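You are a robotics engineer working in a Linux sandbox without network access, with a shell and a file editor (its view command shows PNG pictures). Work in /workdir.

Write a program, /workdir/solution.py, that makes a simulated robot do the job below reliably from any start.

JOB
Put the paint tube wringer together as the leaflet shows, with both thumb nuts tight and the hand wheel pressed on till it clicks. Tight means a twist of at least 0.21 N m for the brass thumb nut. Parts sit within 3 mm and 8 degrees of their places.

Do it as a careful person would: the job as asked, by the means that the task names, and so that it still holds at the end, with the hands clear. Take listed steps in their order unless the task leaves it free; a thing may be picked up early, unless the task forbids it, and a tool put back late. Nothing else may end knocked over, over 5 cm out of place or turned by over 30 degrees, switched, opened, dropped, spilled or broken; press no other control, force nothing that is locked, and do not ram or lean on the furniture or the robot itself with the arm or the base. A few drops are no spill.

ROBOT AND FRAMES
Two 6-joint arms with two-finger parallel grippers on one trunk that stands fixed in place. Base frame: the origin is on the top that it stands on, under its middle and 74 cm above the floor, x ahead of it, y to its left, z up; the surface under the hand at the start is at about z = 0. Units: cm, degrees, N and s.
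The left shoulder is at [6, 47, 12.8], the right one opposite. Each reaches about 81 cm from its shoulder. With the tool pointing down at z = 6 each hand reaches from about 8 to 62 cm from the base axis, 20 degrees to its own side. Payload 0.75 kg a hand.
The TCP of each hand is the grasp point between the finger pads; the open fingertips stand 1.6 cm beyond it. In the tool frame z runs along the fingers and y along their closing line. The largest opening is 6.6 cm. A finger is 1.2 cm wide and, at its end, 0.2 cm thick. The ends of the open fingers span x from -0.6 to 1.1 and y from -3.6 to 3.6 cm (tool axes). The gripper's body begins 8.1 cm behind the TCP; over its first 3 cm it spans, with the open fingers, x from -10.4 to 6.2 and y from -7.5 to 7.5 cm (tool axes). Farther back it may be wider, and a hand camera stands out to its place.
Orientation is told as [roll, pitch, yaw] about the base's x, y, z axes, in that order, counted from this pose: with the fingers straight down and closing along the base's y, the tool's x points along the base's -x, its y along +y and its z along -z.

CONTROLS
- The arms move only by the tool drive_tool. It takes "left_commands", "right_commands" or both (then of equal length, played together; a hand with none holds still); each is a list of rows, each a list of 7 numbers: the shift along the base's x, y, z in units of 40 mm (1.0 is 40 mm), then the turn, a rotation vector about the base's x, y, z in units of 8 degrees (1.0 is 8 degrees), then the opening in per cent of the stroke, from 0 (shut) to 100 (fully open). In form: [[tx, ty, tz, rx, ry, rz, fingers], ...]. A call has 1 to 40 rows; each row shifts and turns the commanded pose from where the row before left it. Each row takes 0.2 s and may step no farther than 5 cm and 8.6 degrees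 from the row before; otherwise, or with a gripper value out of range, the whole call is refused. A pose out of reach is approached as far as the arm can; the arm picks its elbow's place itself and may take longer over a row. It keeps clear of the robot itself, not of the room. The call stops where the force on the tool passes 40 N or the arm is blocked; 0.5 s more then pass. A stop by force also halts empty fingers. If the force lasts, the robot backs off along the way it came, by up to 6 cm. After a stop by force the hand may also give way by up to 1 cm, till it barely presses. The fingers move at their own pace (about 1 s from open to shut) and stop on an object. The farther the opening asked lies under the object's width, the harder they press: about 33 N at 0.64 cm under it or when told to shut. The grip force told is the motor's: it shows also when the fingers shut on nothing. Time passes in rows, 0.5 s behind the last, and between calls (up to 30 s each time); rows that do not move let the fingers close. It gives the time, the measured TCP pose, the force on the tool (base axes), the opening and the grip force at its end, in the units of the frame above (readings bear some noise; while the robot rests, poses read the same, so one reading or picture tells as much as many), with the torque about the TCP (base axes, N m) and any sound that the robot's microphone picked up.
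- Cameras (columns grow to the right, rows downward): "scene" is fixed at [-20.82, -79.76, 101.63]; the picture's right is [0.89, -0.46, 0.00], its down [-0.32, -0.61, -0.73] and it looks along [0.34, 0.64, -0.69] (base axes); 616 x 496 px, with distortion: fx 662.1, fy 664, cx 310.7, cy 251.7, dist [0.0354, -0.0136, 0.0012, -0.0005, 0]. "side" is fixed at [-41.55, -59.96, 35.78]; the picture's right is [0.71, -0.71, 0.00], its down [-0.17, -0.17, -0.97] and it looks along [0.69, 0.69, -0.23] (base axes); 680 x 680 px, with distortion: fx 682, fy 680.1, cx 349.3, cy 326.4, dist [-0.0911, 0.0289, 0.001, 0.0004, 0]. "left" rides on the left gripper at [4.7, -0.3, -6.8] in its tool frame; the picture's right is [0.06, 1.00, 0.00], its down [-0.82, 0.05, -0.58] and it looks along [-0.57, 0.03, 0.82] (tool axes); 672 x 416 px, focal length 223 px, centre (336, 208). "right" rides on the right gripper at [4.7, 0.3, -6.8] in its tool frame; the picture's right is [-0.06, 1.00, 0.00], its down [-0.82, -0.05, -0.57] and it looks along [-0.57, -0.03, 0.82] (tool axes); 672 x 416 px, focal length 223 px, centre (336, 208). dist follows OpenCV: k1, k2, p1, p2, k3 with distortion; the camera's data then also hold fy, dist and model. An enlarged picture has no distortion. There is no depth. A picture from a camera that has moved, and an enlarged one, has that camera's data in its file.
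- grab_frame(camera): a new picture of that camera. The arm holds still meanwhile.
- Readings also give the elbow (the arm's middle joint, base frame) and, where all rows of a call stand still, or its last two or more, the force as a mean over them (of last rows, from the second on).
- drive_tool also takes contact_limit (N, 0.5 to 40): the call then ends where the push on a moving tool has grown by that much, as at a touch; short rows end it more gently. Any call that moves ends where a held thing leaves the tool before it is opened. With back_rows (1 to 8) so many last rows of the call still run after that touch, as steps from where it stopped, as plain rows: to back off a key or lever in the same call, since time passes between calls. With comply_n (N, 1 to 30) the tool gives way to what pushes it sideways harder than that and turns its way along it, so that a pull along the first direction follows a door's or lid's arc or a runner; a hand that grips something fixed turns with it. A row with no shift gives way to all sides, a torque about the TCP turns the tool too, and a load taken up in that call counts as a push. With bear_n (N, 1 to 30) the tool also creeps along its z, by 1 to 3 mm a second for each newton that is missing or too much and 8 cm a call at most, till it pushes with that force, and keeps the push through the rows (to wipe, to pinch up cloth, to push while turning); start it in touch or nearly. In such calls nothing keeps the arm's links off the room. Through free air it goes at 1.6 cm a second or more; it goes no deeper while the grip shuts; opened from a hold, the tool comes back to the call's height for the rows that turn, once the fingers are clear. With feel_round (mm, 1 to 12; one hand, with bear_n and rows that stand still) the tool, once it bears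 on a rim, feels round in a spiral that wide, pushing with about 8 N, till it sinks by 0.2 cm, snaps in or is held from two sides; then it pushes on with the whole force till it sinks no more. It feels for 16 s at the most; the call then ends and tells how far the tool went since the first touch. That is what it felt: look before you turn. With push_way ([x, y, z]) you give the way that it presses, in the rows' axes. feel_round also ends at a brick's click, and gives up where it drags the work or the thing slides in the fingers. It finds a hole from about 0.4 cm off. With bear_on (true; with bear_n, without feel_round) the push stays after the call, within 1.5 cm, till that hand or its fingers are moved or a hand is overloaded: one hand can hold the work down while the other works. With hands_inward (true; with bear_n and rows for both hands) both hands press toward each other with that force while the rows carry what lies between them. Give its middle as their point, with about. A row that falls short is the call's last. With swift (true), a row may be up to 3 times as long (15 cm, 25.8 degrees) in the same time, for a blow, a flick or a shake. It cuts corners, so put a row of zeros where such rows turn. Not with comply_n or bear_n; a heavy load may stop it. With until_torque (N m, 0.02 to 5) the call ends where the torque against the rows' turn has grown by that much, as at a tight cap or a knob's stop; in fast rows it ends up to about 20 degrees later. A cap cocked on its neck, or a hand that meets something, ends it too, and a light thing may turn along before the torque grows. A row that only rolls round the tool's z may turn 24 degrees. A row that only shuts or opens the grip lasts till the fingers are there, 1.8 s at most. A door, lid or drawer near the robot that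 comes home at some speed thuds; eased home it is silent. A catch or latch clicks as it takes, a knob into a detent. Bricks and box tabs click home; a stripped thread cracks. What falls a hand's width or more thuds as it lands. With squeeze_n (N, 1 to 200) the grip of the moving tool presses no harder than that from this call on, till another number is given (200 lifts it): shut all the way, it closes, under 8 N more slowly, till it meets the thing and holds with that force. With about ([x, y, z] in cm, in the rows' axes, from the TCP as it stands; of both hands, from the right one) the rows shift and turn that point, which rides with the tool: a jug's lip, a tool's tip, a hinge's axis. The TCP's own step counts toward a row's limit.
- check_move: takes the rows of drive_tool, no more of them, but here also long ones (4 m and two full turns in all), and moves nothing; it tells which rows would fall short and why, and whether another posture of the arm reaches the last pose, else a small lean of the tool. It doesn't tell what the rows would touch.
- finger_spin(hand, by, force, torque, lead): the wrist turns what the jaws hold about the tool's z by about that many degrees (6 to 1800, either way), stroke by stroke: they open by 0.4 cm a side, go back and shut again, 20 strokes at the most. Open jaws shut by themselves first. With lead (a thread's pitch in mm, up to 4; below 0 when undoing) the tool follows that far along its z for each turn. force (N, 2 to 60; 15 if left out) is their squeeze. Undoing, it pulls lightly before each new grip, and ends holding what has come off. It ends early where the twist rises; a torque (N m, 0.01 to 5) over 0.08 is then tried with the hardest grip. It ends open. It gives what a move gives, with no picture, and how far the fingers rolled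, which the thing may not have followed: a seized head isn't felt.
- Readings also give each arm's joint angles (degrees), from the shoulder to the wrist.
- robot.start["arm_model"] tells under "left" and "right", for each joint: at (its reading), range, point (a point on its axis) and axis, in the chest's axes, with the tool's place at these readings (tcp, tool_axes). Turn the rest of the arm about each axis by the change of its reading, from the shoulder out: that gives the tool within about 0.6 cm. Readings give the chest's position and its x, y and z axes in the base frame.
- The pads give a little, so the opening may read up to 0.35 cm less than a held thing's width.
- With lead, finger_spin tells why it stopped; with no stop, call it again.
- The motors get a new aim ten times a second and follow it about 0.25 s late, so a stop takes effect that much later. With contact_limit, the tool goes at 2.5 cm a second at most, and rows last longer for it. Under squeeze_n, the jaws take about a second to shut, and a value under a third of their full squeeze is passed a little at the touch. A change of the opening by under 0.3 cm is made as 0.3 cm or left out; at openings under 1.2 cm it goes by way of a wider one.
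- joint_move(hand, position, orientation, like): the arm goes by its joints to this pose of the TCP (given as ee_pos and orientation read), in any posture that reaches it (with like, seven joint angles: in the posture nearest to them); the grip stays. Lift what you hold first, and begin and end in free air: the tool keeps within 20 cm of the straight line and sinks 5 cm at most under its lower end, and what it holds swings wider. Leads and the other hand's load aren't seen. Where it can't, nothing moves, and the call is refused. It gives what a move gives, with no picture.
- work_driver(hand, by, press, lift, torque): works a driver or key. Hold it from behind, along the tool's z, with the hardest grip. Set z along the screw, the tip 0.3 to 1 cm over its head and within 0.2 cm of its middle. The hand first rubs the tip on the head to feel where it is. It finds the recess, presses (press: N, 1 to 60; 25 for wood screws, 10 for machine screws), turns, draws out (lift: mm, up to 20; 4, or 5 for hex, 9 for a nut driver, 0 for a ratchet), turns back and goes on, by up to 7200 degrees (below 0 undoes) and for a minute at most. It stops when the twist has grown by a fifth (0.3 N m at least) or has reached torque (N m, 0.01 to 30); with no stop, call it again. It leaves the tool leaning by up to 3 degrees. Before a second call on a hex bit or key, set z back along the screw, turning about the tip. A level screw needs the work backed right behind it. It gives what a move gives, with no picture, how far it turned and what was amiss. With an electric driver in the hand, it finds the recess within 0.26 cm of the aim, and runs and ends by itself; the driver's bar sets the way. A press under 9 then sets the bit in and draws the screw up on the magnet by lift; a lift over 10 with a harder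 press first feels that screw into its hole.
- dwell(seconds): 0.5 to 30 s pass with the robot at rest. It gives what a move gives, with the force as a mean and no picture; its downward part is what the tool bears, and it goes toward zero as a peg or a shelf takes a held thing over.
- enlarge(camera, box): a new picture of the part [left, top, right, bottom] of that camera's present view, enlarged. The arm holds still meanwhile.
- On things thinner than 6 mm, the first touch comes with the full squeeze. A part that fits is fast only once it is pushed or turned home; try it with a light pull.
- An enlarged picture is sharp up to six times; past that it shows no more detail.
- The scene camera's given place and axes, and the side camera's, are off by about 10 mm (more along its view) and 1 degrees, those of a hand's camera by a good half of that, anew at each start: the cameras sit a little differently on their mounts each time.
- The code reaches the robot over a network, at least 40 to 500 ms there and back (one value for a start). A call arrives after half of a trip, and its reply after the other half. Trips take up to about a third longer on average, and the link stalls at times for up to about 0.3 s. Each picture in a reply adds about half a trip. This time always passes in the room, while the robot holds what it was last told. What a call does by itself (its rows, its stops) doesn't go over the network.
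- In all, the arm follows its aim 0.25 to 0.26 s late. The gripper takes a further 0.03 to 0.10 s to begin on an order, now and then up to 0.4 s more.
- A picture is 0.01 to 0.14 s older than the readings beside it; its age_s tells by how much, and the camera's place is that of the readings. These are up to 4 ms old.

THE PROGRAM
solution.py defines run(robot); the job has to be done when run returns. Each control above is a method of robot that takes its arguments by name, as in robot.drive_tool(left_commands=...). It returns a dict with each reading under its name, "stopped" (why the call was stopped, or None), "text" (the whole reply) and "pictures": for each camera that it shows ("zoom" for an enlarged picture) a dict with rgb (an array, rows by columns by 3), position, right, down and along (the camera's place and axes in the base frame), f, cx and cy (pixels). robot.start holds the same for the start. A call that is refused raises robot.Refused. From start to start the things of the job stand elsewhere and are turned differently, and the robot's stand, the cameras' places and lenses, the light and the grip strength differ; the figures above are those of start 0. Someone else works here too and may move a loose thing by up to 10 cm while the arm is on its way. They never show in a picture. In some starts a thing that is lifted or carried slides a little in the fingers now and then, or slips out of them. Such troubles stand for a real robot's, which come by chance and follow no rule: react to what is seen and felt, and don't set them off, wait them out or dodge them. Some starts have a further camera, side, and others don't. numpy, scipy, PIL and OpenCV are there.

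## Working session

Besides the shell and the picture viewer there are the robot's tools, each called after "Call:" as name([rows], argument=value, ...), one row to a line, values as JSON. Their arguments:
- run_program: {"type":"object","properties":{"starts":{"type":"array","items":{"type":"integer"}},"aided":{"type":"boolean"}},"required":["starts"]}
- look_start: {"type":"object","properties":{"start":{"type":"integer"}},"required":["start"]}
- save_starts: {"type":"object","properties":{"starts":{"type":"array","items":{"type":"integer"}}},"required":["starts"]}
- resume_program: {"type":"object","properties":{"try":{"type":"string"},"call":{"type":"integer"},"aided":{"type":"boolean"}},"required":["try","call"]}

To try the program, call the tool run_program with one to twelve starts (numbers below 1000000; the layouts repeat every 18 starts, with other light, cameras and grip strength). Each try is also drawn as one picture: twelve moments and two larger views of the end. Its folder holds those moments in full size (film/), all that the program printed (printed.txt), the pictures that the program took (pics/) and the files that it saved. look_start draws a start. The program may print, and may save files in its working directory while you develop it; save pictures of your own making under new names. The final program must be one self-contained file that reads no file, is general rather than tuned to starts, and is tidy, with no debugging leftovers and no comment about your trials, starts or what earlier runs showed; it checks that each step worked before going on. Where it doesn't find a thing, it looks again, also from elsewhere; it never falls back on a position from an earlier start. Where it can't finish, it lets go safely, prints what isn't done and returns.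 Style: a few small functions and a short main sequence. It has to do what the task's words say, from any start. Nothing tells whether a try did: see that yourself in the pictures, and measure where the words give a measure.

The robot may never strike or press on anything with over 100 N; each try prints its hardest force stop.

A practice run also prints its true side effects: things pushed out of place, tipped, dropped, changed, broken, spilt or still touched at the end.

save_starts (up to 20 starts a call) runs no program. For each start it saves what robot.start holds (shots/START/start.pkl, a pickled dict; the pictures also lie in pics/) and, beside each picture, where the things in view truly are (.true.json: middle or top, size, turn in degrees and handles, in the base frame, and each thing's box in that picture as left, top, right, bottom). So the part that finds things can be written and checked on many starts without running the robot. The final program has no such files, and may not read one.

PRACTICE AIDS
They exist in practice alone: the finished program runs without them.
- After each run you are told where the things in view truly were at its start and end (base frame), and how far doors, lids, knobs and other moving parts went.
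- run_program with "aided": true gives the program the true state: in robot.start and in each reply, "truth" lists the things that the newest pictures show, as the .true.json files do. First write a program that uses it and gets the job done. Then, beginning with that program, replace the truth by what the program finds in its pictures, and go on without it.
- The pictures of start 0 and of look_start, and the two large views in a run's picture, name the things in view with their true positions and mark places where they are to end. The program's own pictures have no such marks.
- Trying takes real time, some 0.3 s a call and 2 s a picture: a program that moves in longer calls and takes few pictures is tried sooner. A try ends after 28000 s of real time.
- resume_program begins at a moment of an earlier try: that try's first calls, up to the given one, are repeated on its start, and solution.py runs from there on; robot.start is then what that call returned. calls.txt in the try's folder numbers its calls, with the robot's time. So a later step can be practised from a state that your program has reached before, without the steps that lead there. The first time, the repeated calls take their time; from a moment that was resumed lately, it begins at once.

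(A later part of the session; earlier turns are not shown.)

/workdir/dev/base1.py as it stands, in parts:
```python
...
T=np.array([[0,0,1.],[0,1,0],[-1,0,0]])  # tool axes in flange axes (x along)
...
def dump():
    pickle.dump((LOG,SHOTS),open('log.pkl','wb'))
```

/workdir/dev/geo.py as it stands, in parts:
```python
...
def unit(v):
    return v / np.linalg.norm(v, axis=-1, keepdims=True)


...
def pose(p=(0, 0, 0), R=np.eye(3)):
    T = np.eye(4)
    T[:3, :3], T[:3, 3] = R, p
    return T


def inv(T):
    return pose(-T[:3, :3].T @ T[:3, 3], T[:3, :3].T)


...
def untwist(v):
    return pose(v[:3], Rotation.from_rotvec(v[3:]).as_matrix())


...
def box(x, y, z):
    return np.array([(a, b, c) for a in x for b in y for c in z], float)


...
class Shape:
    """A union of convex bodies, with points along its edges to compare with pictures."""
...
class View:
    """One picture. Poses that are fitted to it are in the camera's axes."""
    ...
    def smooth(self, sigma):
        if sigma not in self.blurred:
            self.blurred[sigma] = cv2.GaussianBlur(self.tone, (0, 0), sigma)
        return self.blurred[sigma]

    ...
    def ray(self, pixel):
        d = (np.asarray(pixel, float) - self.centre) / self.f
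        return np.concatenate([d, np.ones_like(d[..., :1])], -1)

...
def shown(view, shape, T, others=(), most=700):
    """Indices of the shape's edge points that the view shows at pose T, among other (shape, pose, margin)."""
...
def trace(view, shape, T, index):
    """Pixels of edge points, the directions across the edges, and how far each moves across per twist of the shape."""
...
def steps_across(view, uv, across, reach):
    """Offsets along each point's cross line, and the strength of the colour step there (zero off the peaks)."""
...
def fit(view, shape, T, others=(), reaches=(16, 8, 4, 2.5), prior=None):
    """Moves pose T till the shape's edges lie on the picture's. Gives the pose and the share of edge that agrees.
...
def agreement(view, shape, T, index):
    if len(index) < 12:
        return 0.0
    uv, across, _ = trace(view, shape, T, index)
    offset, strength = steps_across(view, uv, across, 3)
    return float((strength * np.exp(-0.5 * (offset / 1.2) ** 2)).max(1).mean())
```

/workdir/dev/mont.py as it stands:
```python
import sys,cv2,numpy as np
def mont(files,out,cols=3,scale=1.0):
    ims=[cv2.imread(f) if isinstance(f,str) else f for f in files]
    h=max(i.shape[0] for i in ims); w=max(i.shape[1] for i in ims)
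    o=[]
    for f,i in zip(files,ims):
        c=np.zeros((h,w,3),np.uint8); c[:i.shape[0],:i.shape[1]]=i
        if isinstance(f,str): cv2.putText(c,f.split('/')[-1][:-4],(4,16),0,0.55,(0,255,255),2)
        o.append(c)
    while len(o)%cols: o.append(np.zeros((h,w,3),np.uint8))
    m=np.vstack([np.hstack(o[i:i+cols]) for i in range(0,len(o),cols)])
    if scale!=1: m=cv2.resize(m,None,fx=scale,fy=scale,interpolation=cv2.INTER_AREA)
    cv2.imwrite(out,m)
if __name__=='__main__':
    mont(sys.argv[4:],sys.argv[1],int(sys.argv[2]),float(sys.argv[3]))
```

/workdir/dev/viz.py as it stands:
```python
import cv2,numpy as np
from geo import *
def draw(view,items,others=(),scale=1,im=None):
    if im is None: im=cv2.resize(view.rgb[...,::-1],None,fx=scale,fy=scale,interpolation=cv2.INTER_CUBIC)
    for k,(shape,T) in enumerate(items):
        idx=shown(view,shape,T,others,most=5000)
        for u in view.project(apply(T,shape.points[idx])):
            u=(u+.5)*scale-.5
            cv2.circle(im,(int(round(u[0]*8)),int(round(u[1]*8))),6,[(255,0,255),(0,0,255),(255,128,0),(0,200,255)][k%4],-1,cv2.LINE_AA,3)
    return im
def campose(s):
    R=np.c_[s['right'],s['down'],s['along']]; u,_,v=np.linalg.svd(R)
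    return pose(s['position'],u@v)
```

View /workdir/start0/pics/000_scene.png

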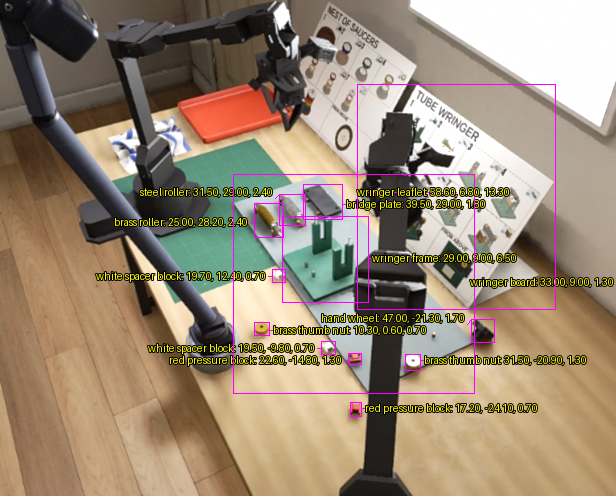

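```bash
cd /workdir; cat solution.py | tail -50; ls runs/003_start0/pics | grep png | tr '\n' ' '; cat shots/0/pics/000_scene.true.json | head -c 3500
```

```text
            s.send([s.cmd+act*(e*.9+(np.sign(e)-s.side)*BAND*.75)],'settle')
        print('settle',i,np.round(s.p-p,2),np.round(np.degrees(rv(s.R@R.T)),1))
    def shot(s,pt=None,k=1,tag='',uv=None):
        if k==1: r=s.robot.grab_frame(camera=s.name); pic=r['pictures'][s.name]
        else:
            sg=1 if s.name=='left' else -1
            if uv is None:
                c=s.p+s.R@np.array([4.7,-.3*sg,-6.8]); ax=s.R@np.array([[.06*sg,1,0],[-.82,.05*sg,-.58],[-.57,.03*sg,.82]]).T
                v=ax.T@(np.array(pt)-c); uv=np.array([336,208])+222.6*v[:2]/v[2]
            w,h=336/k,208/k
            u=np.clip(uv,[w,h],[672-w,416-h])
            r=s.robot.enlarge(camera=s.name,box=[round(u[0]-w),round(u[1]-h),round(u[0]+w),round(u[1]+h)]); pic=r['pictures']['zoom']
        SHOTS.append(dict(pic,hand=s.name,tag=tag,p=s.p,R=s.R,q=s.q,side=s.side,w=s.w,keys=list(r.keys()),truth=r.get('truth')))
def dump():
    pickle.dump((LOG,SHOTS),open('log.pkl','wb'))
def run(robot):
    try: main(robot)
    finally: dump()
def main(robot):
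    L,R=Arm(robot,'left'),Arm(robot,'right')
    tr=robot.start['truth']
    def at(n,k=0): return np.array([t['centre'] for t in tr if t['name']==n][k])
    def around(A,p,yaws,k,tag,d=6,h=4.5):
        for yaw in yaws:
            f=rz(np.radians(yaw))[:,0]
            A.go([A.p[0],A.p[1],13]); A.go([*(p-f*d)[:2],13],ori(yaw=yaw))
            A.go([*(p-f*d)[:2],h]); A.shot(p,k,tag)
        A.go([A.p[0],A.p[1],13])
    if abs(at('hand wheel')[0]-47)<.2:
        side=robot.start['side'] if 'side' in robot.start else robot.start['pictures']['side']
        def zs(pt,h):
            v=np.array([side['right'],side['down'],side['along']])@(pt-side['position']); u=v[:2]/v[2]*side['f']+[side['cx'],side['cy']]
            r=robot.enlarge(camera='side',box=[int(u[0]-h),int(u[1]-h),int(u[0]+h),int(u[1]+h)]); SHOTS.append(dict(r['pictures']['zoom'],tag='side',p=R.p,R=R.R,w=R.w))
        for yaw,g in ((37,25),(127,25),(127,100)):
            R.go([6,-24,26],ori(yaw=yaw),grip=g); R.send([R.cmd]*3); zs(R.p+[0,0,3],70); zs(R.p+[0,0,8],160)
        R.go([20,-20,20],ori())
        around(R,at('red pressure block',0),(0,50,100,140),6,'red',d=7,h=3.5)
        around(R,at('white spacer block',1),(30,90,130),6,'white',d=7,h=3.5)
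        around(R,at('brass thumb nut',1),(0,60),6,'nut',d=10,h=3.5)
        around(R,at('hand wheel'),(-20,40,90),4,'wheel',d=7,h=5)
    else:
        R.go([20,-30,20],ori())
        L.go([25,28,20],ori())
        for n in ('brass roller','steel roller','bridge plate'):
            around(L,at(n),(0,-45),2.5,n,d=2,h=6.5)
            around(L,at(n),(-90,),3,n,d=5,h=6.5)
        L.go([20,30,25],ori())
        around(R,at('hand wheel'),(0,70),4,'wheel',d=9,h=4)
        around(R,at('hand wheel'),(70,),4,'wheel',d=0,h=7)
        around(R,at('tube bed'),(60,100),3,'bed',d=6,h=8)
000_left.png 000_right.png 000_scene.png 000_side.png 006_zoom.png 010_zoom.png 015_zoom.png 019_zoom.png 024_zoom.png 029_zoom.png 034_right.png 035_zoom.png 037_right.png 038_zoom.png 042_zoom.png 045_zoom.png 047_zoom.png 049_zoom.png {"time_s": 0.0, "things": [{"name": "brass roller", "centre": [25.0, 28.2, 2.4], "size": [2.5, 2.5, 12.9], "yaw": -54.0, "tilt": 90, "foot_top_z": [1.2, 3.6], "box": [254, 203, 283, 237]}, {"name": "steel roller", "centre": [31.5, 29.0, 2.4], "size": [2.5, 2.5, 11.2], "yaw": -55.0, "tilt": 90, "foot_top_z": [1.2, 3.6], "box": [279, 194, 305, 225]}, {"name": "white spacer block", "centre": [19.7, 12.4, 0.7], "size": [1.7, 2.1, 1.4], "yaw": 11.0, "tilt": 0, "foot_top_z": [0.0, 1.4], "box": [272, 269, 285, 282]}, {"name": "red pressure block", "centre": [22.6, -14.8, 1.3], "size": [1.7, 2.1, 1.4], "yaw": -112.0, "tilt": 0, "foot_top_z": [0.6, 2.0], "box": [348, 353, 361, 364]}, {"name": "white spacer block", "centre": [19.5, -9.8, 0.7], "size": [1.7, 2.1, 1.4], "yaw": -176.0, "tilt": 0, "foot_top_z": [0.0, 1.4], "box": [321, 341, 335, 354]}, {"name": "red pressure block", "centre": [17.2, -24.1, 0.7], "size": [1.7, 2.1, 1.4], "yaw": 146.0, "tilt": 0, "foot_top_z": [0.0, 1.4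], "box": [350, 402, 361, 416]}, {"name": "bridge plate", "centre": [39.5, 29.0, 1.8], "size": [11.4, 4.6, 0.8], "yaw": -90.0, "tilt": 0, "foot_top_z": [1.4, 2.2], "box": [303, 184, 342, 219]}, {"name": "tube bed", "centre": [39.4, -4.3, 3.0], "size": [5.6, 3.4, 4.8], "yaw": -109.0, "tilt": 0, "foot_top_z": [0.6, 5.4]}, {"name": "brass thumb nut", "centre": [10.3, 0.6, 0.7], "size": [2.8, 2.8, 1.4], "yaw": -158.0, "tilt": 0, "foot_top_z": [0.0, 1.4], "box": [254, 322, 269, 335]}, {"name": "brass thumb nut", "centre": [31.5, -20.9, 1.3], "size": [2.8, 2.8, 1.4], "yaw": 115.0, "tilt": 0, "foot_top_z": [0.6, 2.0], "box": [405, 354, 420, 370]}, {"name": "hand wheel", "centre": [47.0, -21.3, 1.7], "size": [4.7, 4.7, 3.0], "yaw": 150.0, "tilt": 53, "foot_top_z": [-1.6, 5.1], "box": [471, 319, 494, 342]}, {"name": "wringer frame", "centre": [29.0, 9.0, 6.5], "size": [15.0, 13.0, 11.7], "yaw": -90.0, "tilt": 0, "foot_top_z": [0.6, 12.3], "box": [282, 216, 368, 302]}, {"name": "wringer board", "centre": [33.0, 9.0, 1.3], "size": [62.0, 24.0, 2.6], "yaw": -90.0, "tilt": 0, "foot_top_z": [0.0, 2.6], "box": [233, 174, 474, 393]}, {"name": "wringer leaflet", "centre": [58.6, 6.8, 13.3], "size": [42.0, 19.3, 26.5], "yaw": -88.0, "tilt": 0, "foot_top_z": [0.0, 26.5], "box": [357, 84, 555, 309]}]}
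```

```bash
cd /workdir; P=runs/003_start0/pics; python dev/mont.py v/a.png 3 1.0 $P/006_zoom.png $P/010_zoom.png $P/015_zoom.png $P/019_zoom.png $P/024_zoom.png $P/029_zoom.png $P/042_zoom.png $P/045_zoom.png $P/047_zoom.png; ls runs/007_start1/pics runs/007_start0/pics | grep png | tr '\n' ' '
```

```text
000_left.png 000_right.png 000_scene.png 000_side.png 003_zoom.png 004_zoom.png 008_zoom.png 009_zoom.png 012_zoom.png 013_zoom.png 019_zoom.png 024_zoom.png 029_zoom.png 034_zoom.png 040_zoom.png 000_left.png 000_right.png 000_scene.png 000_side.png 007_zoom.png 012_zoom.png 018_zoom.png 024_zoom.png 029_zoom.png 
```

View /workdir/v/a.png

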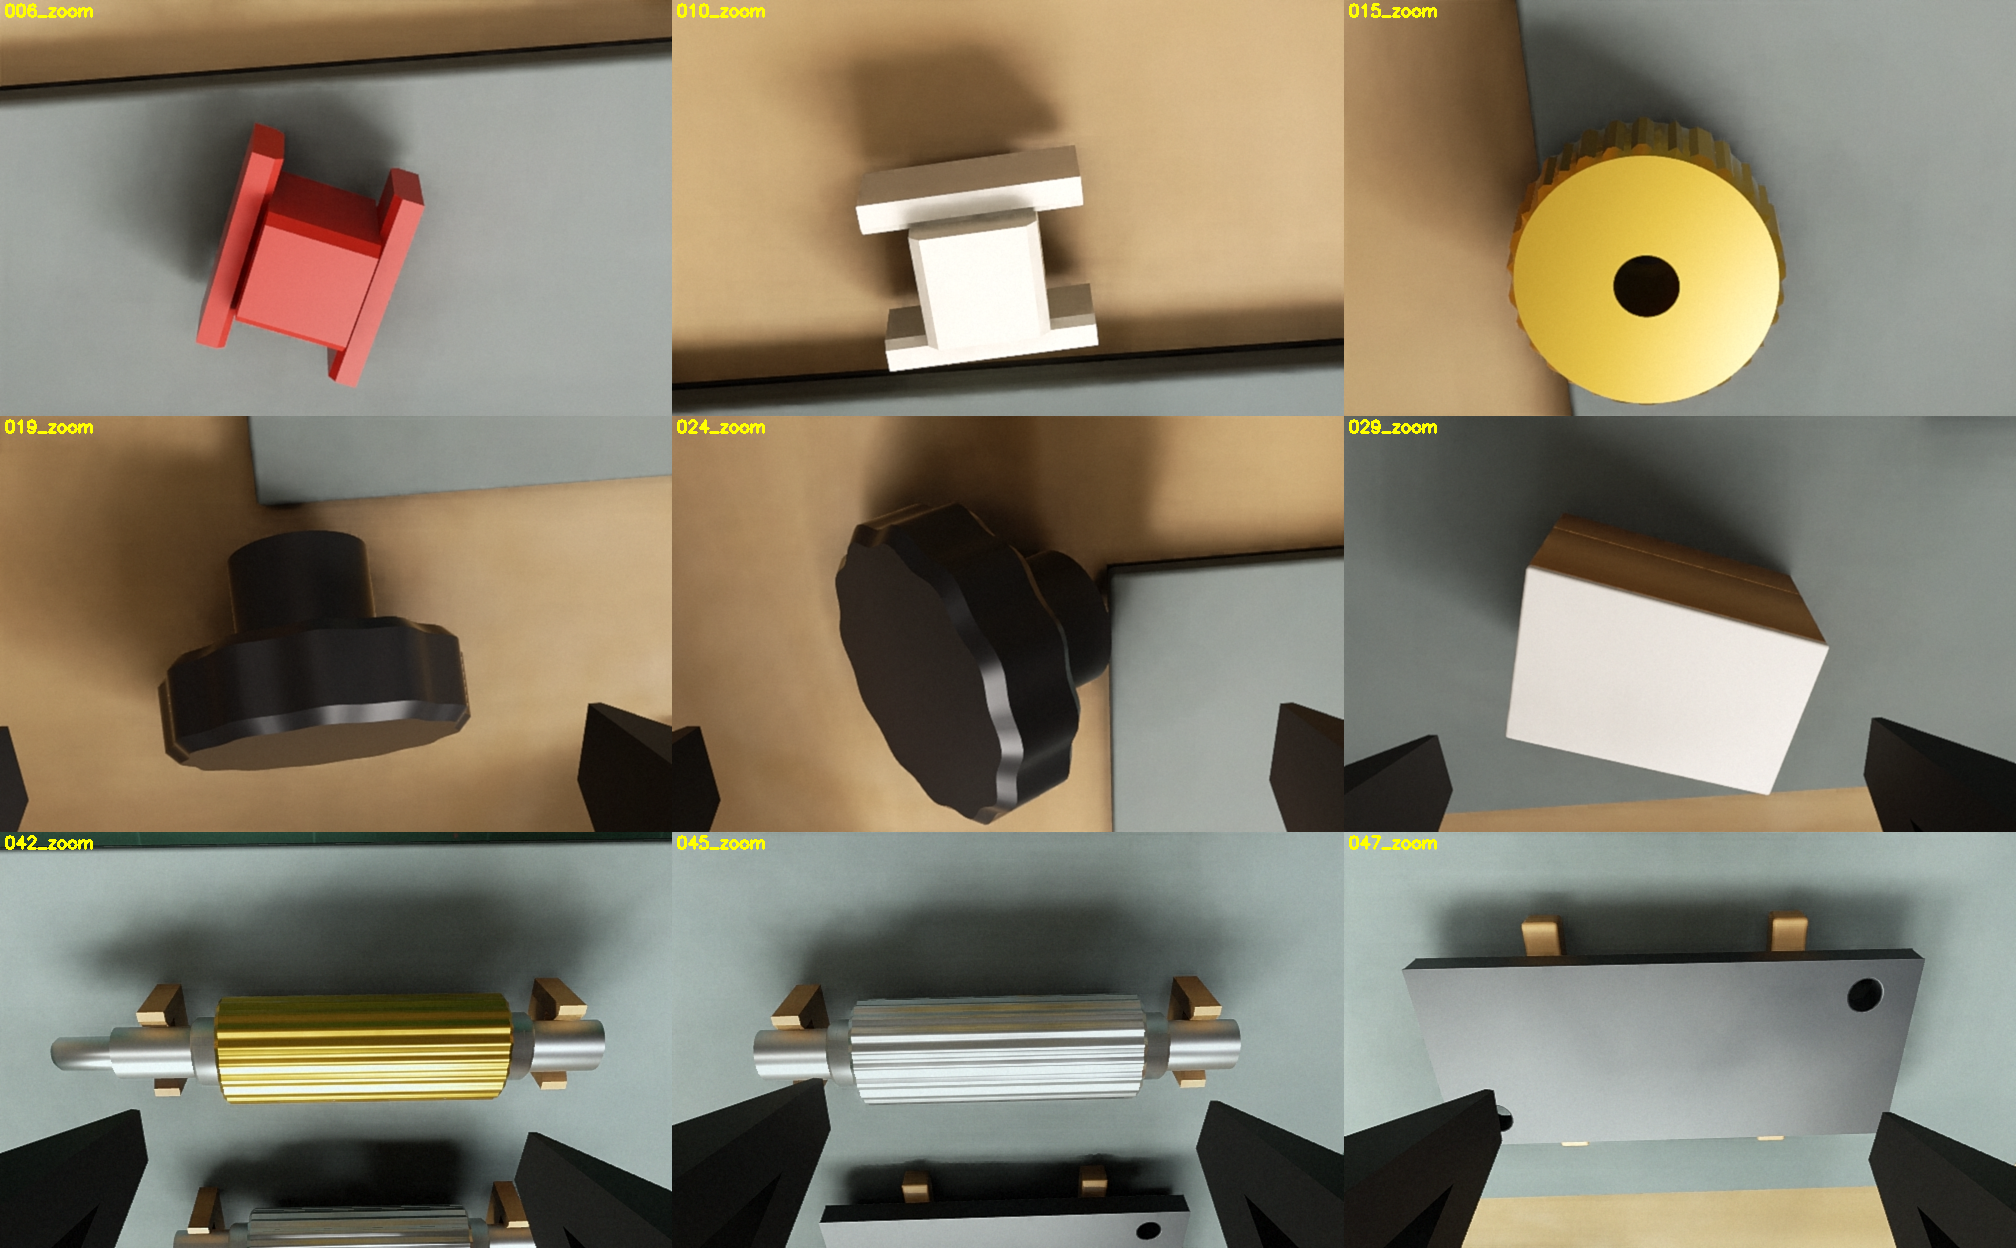

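```bash
cd /workdir; cat > dev/t.py <<'E'
import sys; sys.path.insert(0,'dev')
from viz import *; from mont import mont
import pickle
S=pickle.load(open('runs/005_start0/log.pkl','rb'))[1]
for s in S[:8]: print(s['hand'],s['w'],s['f'],s['cx'],s['cy'],s['rgb'].shape)
g=lambda im:(255*(im/255.)**.55).astype(np.uint8)
mont([g(s['rgb'][...,::-1]) for s in S[:8]],'v/a.png',3,1.0)
E
python dev/t.py
```

```text
right 6.59 445.3 336.0 194.0 (416, 672, 3)
right 3.58 445.3 336.0 194.0 (416, 672, 3)
right 1.7 445.3 336.0 194.0 (416, 672, 3)
right 0.0 445.3 336.0 194.0 (416, 672, 3)
left 6.59 445.3 336.0 194.0 (416, 672, 3)
left 3.58 445.3 336.0 194.0 (416, 672, 3)
left 1.6 445.3 336.0 194.0 (416, 672, 3)
left 0.0 445.3 336.0 194.0 (416, 672, 3)
```

View /workdir/v/a.png

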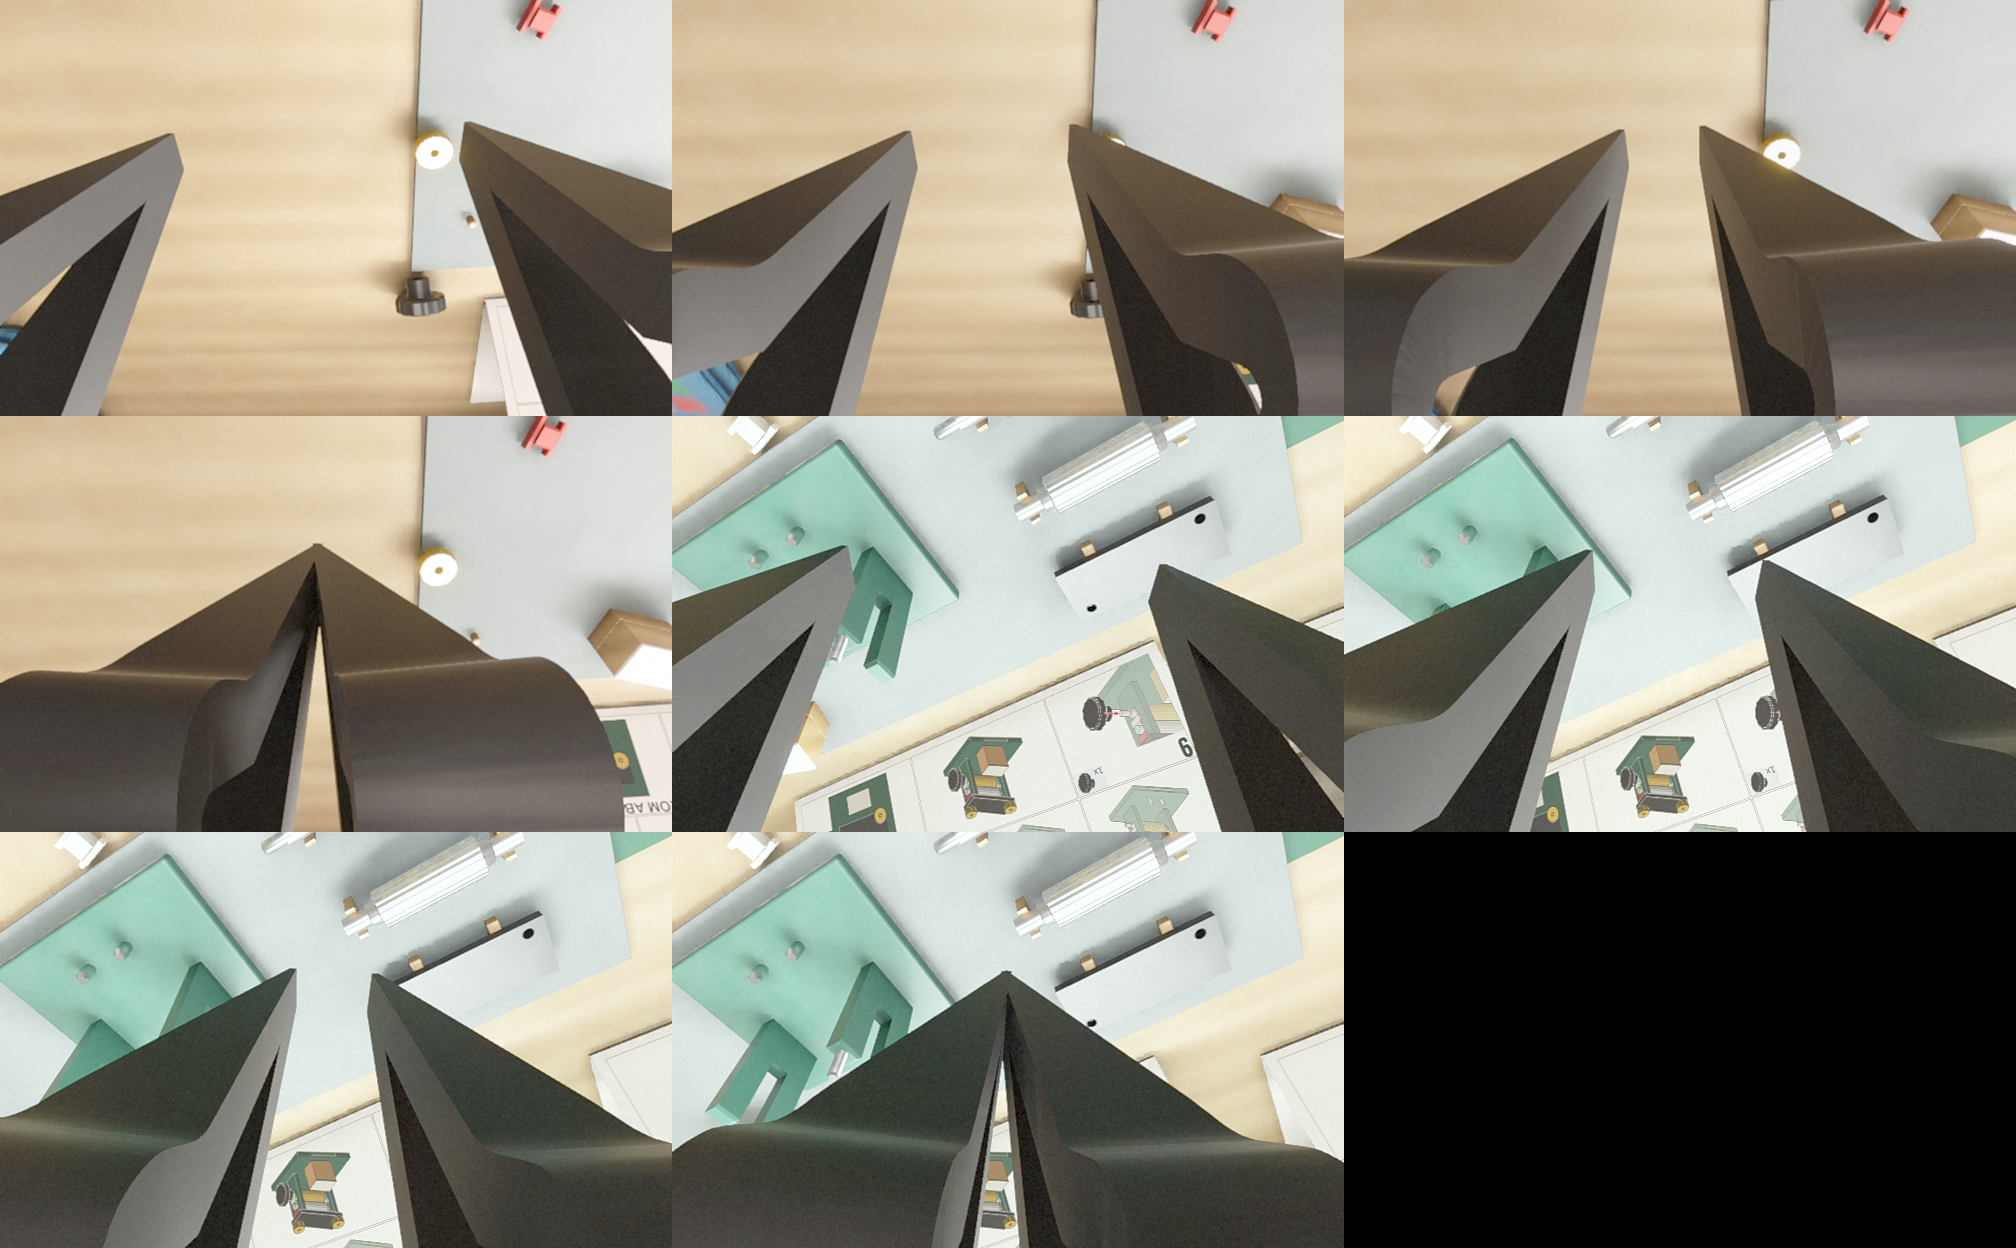

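```bash
cd /workdir; cat dev/f5.py; python dev/f5.py; python - <<'E'
import pickle,numpy as np
for st in (0,2):
    S=pickle.load(open(f'runs/005_start{st}/log.pkl','rb'))[1]
    for s in S[8:]: print(st,s['hand'],np.round(s['p'],1),np.round(np.degrees(s['q']),0),s['w'],round(s['f']))
E
```

```text
import sys; sys.path.insert(0,'dev')
from bundle import *
from kin0 import ik,fk,jac
import pickle
from scipy.optimize import least_squares
np.set_printoptions(precision=2,suppress=True,linewidth=250)
P,T,M=pickle.load(open('dev/frame_fit2.pkl','rb'))
for st,F in ((0,[29,9,0]),(2,[24,4,0])):
  for hand in ('left','right'):
    S=np.array([6,47. if hand=='left' else -47,12.8])
    D=[(t,m) for t,(s,m) in zip(T,M) if s==st and m['hand']==hand]
    mount=np.mean([twist(inv(pose(m['p'],m['R']))@campose(m)) for t,m in D],0); Mn=untwist(mount)
    if st==0: print(hand,'mount',np.round(Mn[:3].T,4).tolist())
    qr=[ik(S,(campose(m)@inv(Mn))[:3,3],(campose(m)@inv(Mn))[:3,:3]) for t,m in D]
    def dq(v):
        o=[]
        for (t,m),q in zip(D,qr):
            W=pose(F)@inv(t)@inv(Mn@untwist(v)); o.append((ik(S,W[:3,3],W[:3,:3])-q+np.pi)%(2*np.pi)-np.pi)
        return np.degrees(o)
    s=least_squares(lambda v:np.r_[(dq(v)-dq(v).mean(0)).ravel(),v[:3]/.4*.2,v[3:]/.01*.2],np.zeros(6),loss='soft_l1',f_scale=.2)
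    d=dq(s.x); print(st,hand,'mount err',s.x[:3],np.degrees(s.x[3:]),'mean',d.mean(0),'sd',d.std(0))
    if hand=='left':
        for x,q,(t,m) in list(zip(d-d.mean(0),qr,D))[:20]: print(x,np.degrees(q).round(0),m['side'].round(0))
left mount [[0.0578, 0.9983, -0.0005], [-0.8165, 0.0469, -0.5754], [-0.5744, 0.0337, 0.8179], [4.7136, -0.2828, -6.9033]]
0 left mount err [ 0.04 -0.35 -0.83] [-0.33  0.4   0.24] mean [-1.19  0.28  0.54  2.73 -1.24  1.34] sd [0.1  0.12 0.19 0.18 0.22 0.12]
[ 0.06 -0.07  0.08 -0.13 -0.13 -0.02] [-59. -58.  63.  -1.  87. -60.] [-1.  1. -1. -1. -1. -1.]
[-0.1   0.21 -0.32  0.25  0.34 -0.07] [-56. -62.  70.  -1.  83. -56.] [ 1. -1.  1. -1. -1. -1.]
[-0.19  0.11 -0.21  0.28  0.24 -0.25] [-57. -62.  69.  -2.  86. -37.] [-1. -0. -1. -1.  1.  1.]
[-0.15 -0.1   0.09  0.12  0.05 -0.04] [-56. -56.  61.  -2.  95. -11.] [ 1. -1. -1.  1. -1.  1.]
[-0.06  0.03 -0.03  0.1   0.06 -0.04] [-55. -58.  64.   0.  88.   5.] [ 1. -1.  1.  1. -1.  1.]
[-0.05 -0.09  0.08  0.01  0.14 -0.09] [-61. -54.  55.   6.  99.  30.] [ 1.  1. -1. -1.  1.  1.]
[-0.01 -0.11  0.12 -0.06  0.08 -0.03] [-59. -61.  67.   5.  93.  31.] [ 1. -1.  1. -1. -1.  1.]
[ 0.02  0.09 -0.16 -0.07  0.21  0.  ] [-64. -46.  46.   6. 103.  27.] [ 1. -1.  1. -1. -1.  1.]
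[ 0.05 -0.09  0.08 -0.    0.05  0.01] [-57. -62.  68.   6.  88.  62.] [ 1. -1.  1. -1. -1.  1.]
[ 0.08  0.02 -0.11 -0.03  0.18  0.04] [-60. -62.  67.   7.  85.  90.] [-1. -1.  1. -1. -1.  1.]
[ 0.13  0.05 -0.12 -0.08  0.18  0.04] [-59. -62.  68.   7.  82. 110.] [ 1. -1.  1.  1. -1.  1.]
[ 0.04  0.1  -0.2  -0.06  0.18  0.02] [-59. -57.  61.   3.  87.  81.] [-1.  1. -1. -1.  1.  1.]
[-0.05 -0.09  0.1  -0.01 -0.11 -0.09] [-63. -51.  50.   3.  96.  27.] [-1.  1. -1. -1.  1. -1.]
[-0.08 -0.13  0.11  0.11  0.11 -0.03] [-53. -53.  55.  -3. 101. -13.] [-1. -1. -1.  1. -1.  1.]
[-0.17  0.18 -0.33  0.27  0.39 -0.19] [-55. -62.  69.  -2.  85. -55.] [-1. -1.  1.  1. -1. -1.]
[-0.05 -0.21  0.24  0.   -0.28  0.04] [-60. -57.  60.  -1.  87. -80.] [-1. -1. -1.  1.  1. -1.]
[ 0.01 -0.09  0.22 -0.12 -0.23  0.05] [-55. -68.  78.  -6.  78. -99.] [ 1. -1.  1. -1. -1. -1.]
[ 0.03 -0.06  0.11 -0.25 -0.3   0.23] [ -52.  -67.   77.  -12.   73. -119.] [-1.  1. -1.  1.  1.  1.]
[ 0.2  -0.04  0.07 -0.29 -0.14  0.27] [ -54.  -64.   72.   -4.   78. -144.] [-1.  1. -1.  1.  1. -1.]
[ 0.18  0.03 -0.1  -0.27 -0.06  0.24] [ -55.  -60.   63.   -5.   79. -145.] [-1.  1. -1. -1.  1. -1.]
right mount [[-0.0618, 0.9981, 0.0002], [-0.8161, -0.0504, -0.5757], [-0.5746, -0.0357, 0.8177], [4.6874, 0.3637, -6.9424]]
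0 right mount err [ 0.46 -0.41 -0.7 ] [-0.12 -0.14 -0.17] mean [-0.05 -0.67  0.53  0.05  0.03  0.34] sd [0.19 0.12 0.19 0.19 0.16 0.33]
2 left mount err [-0.38  0.26 -0.33] [0.1  0.04 0.08] mean [-1.16  0.58 -0.45  2.97 -0.33  0.73] sd [0.11 0.19 0.32 0.17 0.32 0.12]
[-0.01 -0.09  0.07 -0.06 -0.13 -0.1 ] [-68. -53.  54.  -0.  90. -68.] [-1.  1. -1. -1.  1. -1.]
[-0.09  0.26 -0.35  0.16  0.35 -0.06] [-64. -59.  65.  -1.  84. -64.] [ 1. -1. -1.  1. -1.  1.]
[-0.19  0.16 -0.29  0.25  0.33 -0.21] [-66. -58.  63.  -2.  87. -46.] [-1.  1. -1. -1.  1.  1.]
[-0.15  0.11 -0.21  0.11  0.26 -0.12] [-64. -52.  54.  -3.  97. -19.] [ 1.  1. -1. -1.  1. -1.]
[-0.05  0.02 -0.01  0.11  0.12 -0.04] [-63. -55.  58.  -0.  90.  -3.] [ 1. -1.  1.  1. -1.  1.]
[-0.04  0.1  -0.27  0.05  0.38  0.01] [-68. -48.  46.   4. 103.  22.] [ 1.  1.  1.  1. -1.  1.]
[-0.01 -0.05 -0.03  0.03  0.17  0.02] [-67. -56.  60.   4.  96.  23.] [ 1. -1.  1. -1. -1.  1.]
[ 0.1  -0.42  0.65 -0.26 -0.54 -0.11] [-71. -39.  33.   5. 109.  20.] [ 1. -1.  1.  1. -1.  1.]
[ 0.02 -0.05  0.07  0.01  0.07  0.05] [-66. -58.  61.   5.  91.  54.] [ 1. -1.  1.  1. -1.  1.]
[ 0.09  0.09 -0.19 -0.04  0.3   0.14] [-69. -57.  60.   7.  88.  81.] [-1.  1. -1. -1.  1. -1.]
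[ 0.18  0.15 -0.27 -0.08  0.34  0.22] [-67. -58.  60.   8.  86. 102.] [ 1. -1.  1.  1. -1.  1.]
[ 0.07  0.09 -0.22 -0.06  0.2   0.02] [-67. -52.  53.   3.  90.  73.] [-1.  1.  1. -1. -1.  1.]
[-0.01 -0.44  0.49 -0.04 -0.42 -0.04] [-71. -44.  39.   3. 100.  20.] [-1.  1. -1. -1.  1. -1.]
[-0.12  0.02 -0.13  0.12  0.28 -0.07] [-61. -49.  48.  -5. 103. -21.] [-1.  1. -1.  1.  1.  1.]
[-0.12  0.26 -0.44  0.21  0.46 -0.1 ] [-64. -59.  64.  -2.  86. -64.] [-1. -1.  1.  1. -1. -1.]
[-0.02 -0.18  0.13 -0.01 -0.22  0.05] [-68. -52.  52.  -2.  90. -88.] [-1.  1. -1.  1.  1. -1.]
[-0.04 -0.14  0.33 -0.05 -0.38 -0.06] [ -64.  -64.   73.   -6.   79. -108.] [ 1. -1.  1. -1. -1. -1.]
[ 0.03 -0.13  0.25 -0.17 -0.39  0.13] [ -61.  -65.   73.  -11.   72. -128.] [-1.  1. -1.  1. -1.  1.]
[ 0.17 -0.18  0.32 -0.26 -0.42  0.25] [ -63.  -61.   66.   -4.   79. -153.] [-1.  1. -1.  1.  1. -1.]
[ 0.17  0.04 -0.1  -0.19 -0.1   0.16] [ -64.  -56.   58.   -4.   80. -154.] [-1. -1.  1. -1. -1. -1.]
2 right mount err [-0.83  0.27  0.05] [0.08 0.82 0.58] mean [ 0.38 -0.53  1.64 -0.14 -2.03  1.69] sd [0.09 0.06 0.12 0.11 0.16 0.1 ]
0 left [28.9  7.7 16.4] [-59. -58.  63.  -1.  87. -60.] 6.56 356
0 left [30.4 10.8 15.9] [-56. -62.  70.  -1.  83. -56.] 6.56 356
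0 left [29.1 10.2 16.8] [-57. -62.  69.  -2.  86. -37.] 6.56 356
0 left [29.9 10.3 16.2] [-56. -56.  61.  -2.  95. -11.] 6.56 356
0 left [31.7 10.5 16.3] [-55. -58.  63.   0.  89.   5.] 6.56 356
0 left [29.4  9.2 17.6] [-61. -54.  55.   6.  99.  30.] 6.56 356
0 left [29.3 12.4 16.3] [-59. -60.  67.   5.  93.  31.] 6.56 356
0 left [28.5  5.7 15.7] [-64. -46.  46.   6. 102.  27.] 6.56 356
0 left [30.7 11.9 16.8] [-58. -62.  68.   6.  88.  62.] 6.56 356
0 left [30.   9.7 17.1] [-60. -62.  67.   7.  85.  90.] 6.56 356
0 left [31.6  9.9 17.1] [-59. -62.  68.   7.  82. 110.] 6.56 356
0 left [30.8  7.8 16.5] [-59. -57.  61.   3.  87.  81.] 6.56 356
0 left [28.5  5.3 17.1] [-63. -51.  51.   3.  96.  27.] 6.56 356
0 left [31.7 11.6 16.4] [-53. -53.  55.  -3. 101. -13.] 6.56 356
0 left [30.3 11.1 16.4] [-55. -62.  69.  -2.  85. -54.] 6.56 356
0 left [28.6  6.6 16.6] [-60. -57.  60.  -2.  87. -80.] 6.56 356
0 left [28.  11.5 15.8] [-55. -67.  78.  -6.  78. -98.] 6.56 356
0 left [30.  10.  16.5] [ -52.  -67.   77.  -13.   73. -119.] 6.56 356
0 left [30.9  9.7 16.7] [ -54.  -64.   72.   -4.   77. -144.] 6.56 356
0 left [31.9  6.6 17.4] [ -55.  -60.   64.   -5.   79. -145.] 6.56 356
0 left [31.  13.3 15.6] [-53. -66.  76.  -0.  79. -54.] 6.56 891
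0 left [31.1 13.3 15.5] [-53. -65.  75.  -1.  81.  37.] 6.56 891
0 left [30.8  4.7 15.5] [-60. -52.  55.   1.  86. -60.] 6.56 891
0 left [31.   4.6 15.6] [-59. -50.  52.  -1.  89.  31.] 6.56 891
0 right [23.2 -1.  14.2] [ 70. -51.  55.  -0.  87.  70.] 6.56 356
0 right [26.1 -1.8 14.6] [ 66. -50.  53.   1.  87.  36.] 6.56 356
0 right [22.9  1.2 14.6] [ 71. -47.  47.   0.  89.  10.] 6.56 356
0 right [23.2  2.1 15.1] [ 71. -44.  42.   0.  92. -19.] 6.56 356
0 right [24.5 -1.8 14.8] [ 68. -51.  55.  -0.  87. -52.] 6.56 356
0 right [24.3  0.1 14.1] [ 69. -48.  52.   1.  86. -22.] 6.56 356
0 right [23.7 -1.4 14.7] [ 69. -52.  56.  -1.  86.  24.] 6.56 356
0 right [24.2  0.3 14.6] [ 69. -47.  49.  -1.  89.  70.] 6.56 356
2 left [23.7  2.6 16.2] [-68. -53.  55.  -0.  90. -68.] 6.59 356
2 left [25.5  5.7 15.9] [-64. -59.  65.  -1.  84. -64.] 6.59 356
2 left [23.9  5.3 16.6] [-66. -58.  63.  -2.  87. -46.] 6.59 356
2 left [24.7  5.2 16.3] [-64. -52.  54.  -3.  97. -19.] 6.59 356
2 left [26.8  5.5 16. ] [-63. -55.  58.  -0.  90.  -3.] 6.59 356
2 left [24.5  4.1 17.3] [-69. -48.  46.   4. 103.  22.] 6.59 356
2 left [24.3  7.1 16.8] [-67. -56.  59.   4.  96.  23.] 6.59 356
2 left [23.5  0.9 15.4] [-71. -39.  33.   5. 108.  20.] 6.59 356
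2 left [25.7  6.7 17. ] [-66. -58.  61.   5.  91.  54.] 6.59 356
2 left [25.   4.8 17.2] [-69. -57.  60.   7.  88.  81.] 6.59 356
2 left [26.6  4.9 17.4] [-67. -58.  60.   8.  86. 102.] 6.59 356
2 left [25.7  2.6 16.5] [-67. -52.  53.   3.  90.  73.] 6.59 356
2 left [23.4  0.3 16.9] [-71. -44.  40.   3. 100.  20.] 6.59 356
2 left [26.8  6.4 16.9] [-61. -49.  48.  -5. 103. -21.] 6.59 356
2 left [25.4  6.  16.3] [-64. -59.  64.  -2.  86. -64.] 6.59 356
2 left [23.6  1.5 16.6] [-68. -52.  52.  -2.  90. -88.] 6.59 356
2 left [23.2  6.6 15.9] [ -64.  -64.   73.   -6.   79. -108.] 6.59 356
2 left [25.1  4.9 16.6] [ -61.  -65.   73.  -11.   72. -128.] 6.59 356
2 left [25.8  4.6 16.6] [ -63.  -61.   67.   -4.   78. -153.] 6.59 356
2 left [26.8  1.7 17. ] [ -64.  -56.   58.   -4.   80. -154.] 6.59 356
2 left [25.9  8.5 15.5] [-63. -63.  72.  -0.  81. -62.] 6.59 891
2 left [25.9  8.1 15.5] [-62. -62.  71.  -1.  82.  28.] 6.59 891
2 left [25.8 -0.3 15.5] [-68. -46.  45.   2.  91. -68.] 6.59 891
2 left [26.1 -0.3 15.6] [-66. -45.  43.  -2.  92.  23.] 6.59 891
2 right [18.2 -6.1 14.6] [ 74. -64.  75.  -0.  80.  73.] 6.59 356
2 right [21.3 -7.  14.3] [ 69. -63.  75.   1.  79.  39.] 6.59 356
2 right [18.1 -3.8 15.7] [ 74. -61.  69.   0.  81.  14.] 6.59 356
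2 right [18.1 -2.9 15. ] [ 74. -59.  66.   0.  83. -15.] 6.59 356
2 right [19.2 -6.7 14.7] [ 72. -64.  75.   0.  80. -48.] 6.59 356
2 right [19.4 -5.1 14.1] [ 72. -62.  73.   0.  78. -18.] 6.59 356
2 right [18.5 -6.4 14.8] [ 73. -65.  76.  -0.  79.  28.] 6.59 356
2 right [19.3 -4.4 14.7] [ 73. -61.  70.  -1.  80.  73.] 6.59 356
```

```bash
cd /workdir; cat > dev/bundle.py <<'E'
from viz import *
from scipy.spatial import cKDTree
def deriv(build,P,free):
    S=build(**P); D=[]
    f=lambda s:np.c_[s.points,(s.n1+s.n2)*2,abs(s.along)*2]
    for n in free:
        S2=build(**{**P,n:P[n]+.004})
        d,j=cKDTree(f(S2)).query(f(S)); v=S2.points[j]-S.points; v-=(v*S2.along[j]).sum(1,keepdims=True)*S2.along[j]
        v[np.linalg.norm(v,axis=1)>.02]=0
        D.append(v/.004)
    return S,np.array(D)
def bundle(build,P,free,views,Ts,others=None,rounds=((6,4),(4,3),(3,2.5),(2.5,2.5),(2.5,2.5)),verbose=True,args=None,groups=None,hold=1,least=.3):
    P=dict(P); Ts=list(Ts); groups=groups or list(range(len(views))); G=sorted(set(groups)); m=len(free)
    for reaches in rounds:
        if not args: S,D=deriv(build,P,free)
        H=np.diag(np.r_[np.ones(m)*hold,np.ones(6*len(G))*1e-1]); g=np.zeros(len(H)); sc=[]
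        for k,v in enumerate(views):
            if args: S,D=deriv(lambda **p:build(args[k],**p),P,free)
            o=others[k] if others else ()
            if callable(o): o=o(Ts[k])
            if len(G)==len(views): Ts[k],a=fit(v,S,Ts[k],o,reaches)
            else: a=agreement(v,S,Ts[k],shown(v,S,Ts[k],o))
            sc.append(a)
            if a<least: continue
            idx=shown(v,S,Ts[k],o,most=2000); uv,ac,J=trace(v,S,Ts[k],idx); off,st=steps_across(v,uv,ac,reaches[-1])
            like=st*np.exp(-.5*(off/(reaches[-1]*.5))**2); sh=like/(like.sum(1,keepdims=True)+.15); w=sh.sum(1); r=(sh*off).sum(1)
            K=(D[:,idx]*J[None,:,:3]).sum(2).T
            A=np.zeros((len(idx),len(H))); A[:,:m]=K; i=m+6*G.index(groups[k]); A[:,i:i+6]=J
            H+=(A.T*w)@A; g+=A.T@r
        d=np.linalg.solve(H,g)
        for n,x in zip(free,d): P[n]+=x
        for k in range(len(views)):
            i=m+6*G.index(groups[k]); Ts[k]=Ts[k]@untwist(d[i:i+6])
    sd=np.sqrt(np.diag(np.linalg.inv(H)))*2
    if verbose: print({n:(round(float(P[n]),3),round(float(s),3)) for n,s in zip(free,sd)}); print('scores',np.round(sc,2))
    return P,Ts
def shift_search(view,shape,T,others=(),rng=40):
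    idx=shown(view,shape,T,others); uv,ac,_=trace(view,shape,T,idx)
    im=view.smooth(2.0); gx,gy=cv2.Sobel(im,-1,1,0)/4,cv2.Sobel(im,-1,0,1)/4
    best=[]
    sh=np.mgrid[-rng:rng+1:3,-rng:rng+1:3].reshape(2,-1).T
    at=(uv[None]+sh[:,None]).astype(np.float32)
    g=cv2.remap(gx,at,None,cv2.INTER_NEAREST)*ac[:,:1]+cv2.remap(gy,at,None,cv2.INTER_NEAREST)*ac[:,1:]
    g=(g*g).sum(2); s=(g/(g+.03**2)).mean(1); d=sh[s.argmax()]
    c=uv.mean(0); a,b=unit(view.ray(c)),unit(view.ray(c+d))
    return untwist(np.r_[0,0,0,np.cross(a,b)])@T
E
cat > dev/g1.py <<'E'
import sys; sys.path.insert(0,'dev')
from bundle import *; from mont import mont
import pickle
np.set_printoptions(precision=2,suppress=True,linewidth=250)
def fingers(w,xa=-.25,xb=.95,t=.12,xc=-2.,xd=2.7,yi=.45,yo=1.9,zb=-3.0,gap=0.,zt=1.6,yi2=None,yo2=None,za=1.6):
    B=[]
    for s in (1,-1):
        y0=w/2+gap
        tip=[(x,s*(y0+y),z) for x,z in ((xa,za),(xb,zt)) for y in (0,t)]
        B.append(np.vstack([tip,box((xc,xd),(s*(y0+yi),s*(y0+yo)),(zb,))]))
    S=Shape(B,.1)
    keep=S.points[:,2]>-1.6
    for n in ('points','along','n1','n2','sharp'): setattr(S,n,getattr(S,n)[keep])
    return S
if __name__=='__main__':
    SH=[s for st in (0,2) for s in pickle.load(open(f'runs/005_start{st}/log.pkl','rb'))[1][:8]]
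    SH=[s for s in SH if s['w']>.5]
    V=[View(s) for s in SH]; W=[s['w'] for s in SH]
    Ts=[inv(campose(s))@pose(s['p'],s['R']) for s in SH]
    for k in range(0,12,3):
        S=fingers(W[k]); T=shift_search(V[k],S,Ts[k],rng=60); T,a=fit(V[k],S,T,reaches=(30,16,8,4),prior=(Ts[k],[.6]*3+[.012]*3)); print(a)
        Ts[k:k+3]=[T]*3
    mont([draw(v,[(fingers(w),T)]) for v,w,T in zip(V,W,Ts)],'v/a.png',3,.8)
    pickle.dump(Ts,open('dev/g1.pkl','wb'))
E
python dev/g1.py
```

```text
0.43269282692825395
0.48968054589269067
0.42941886529450096
0.41933036415002384
```

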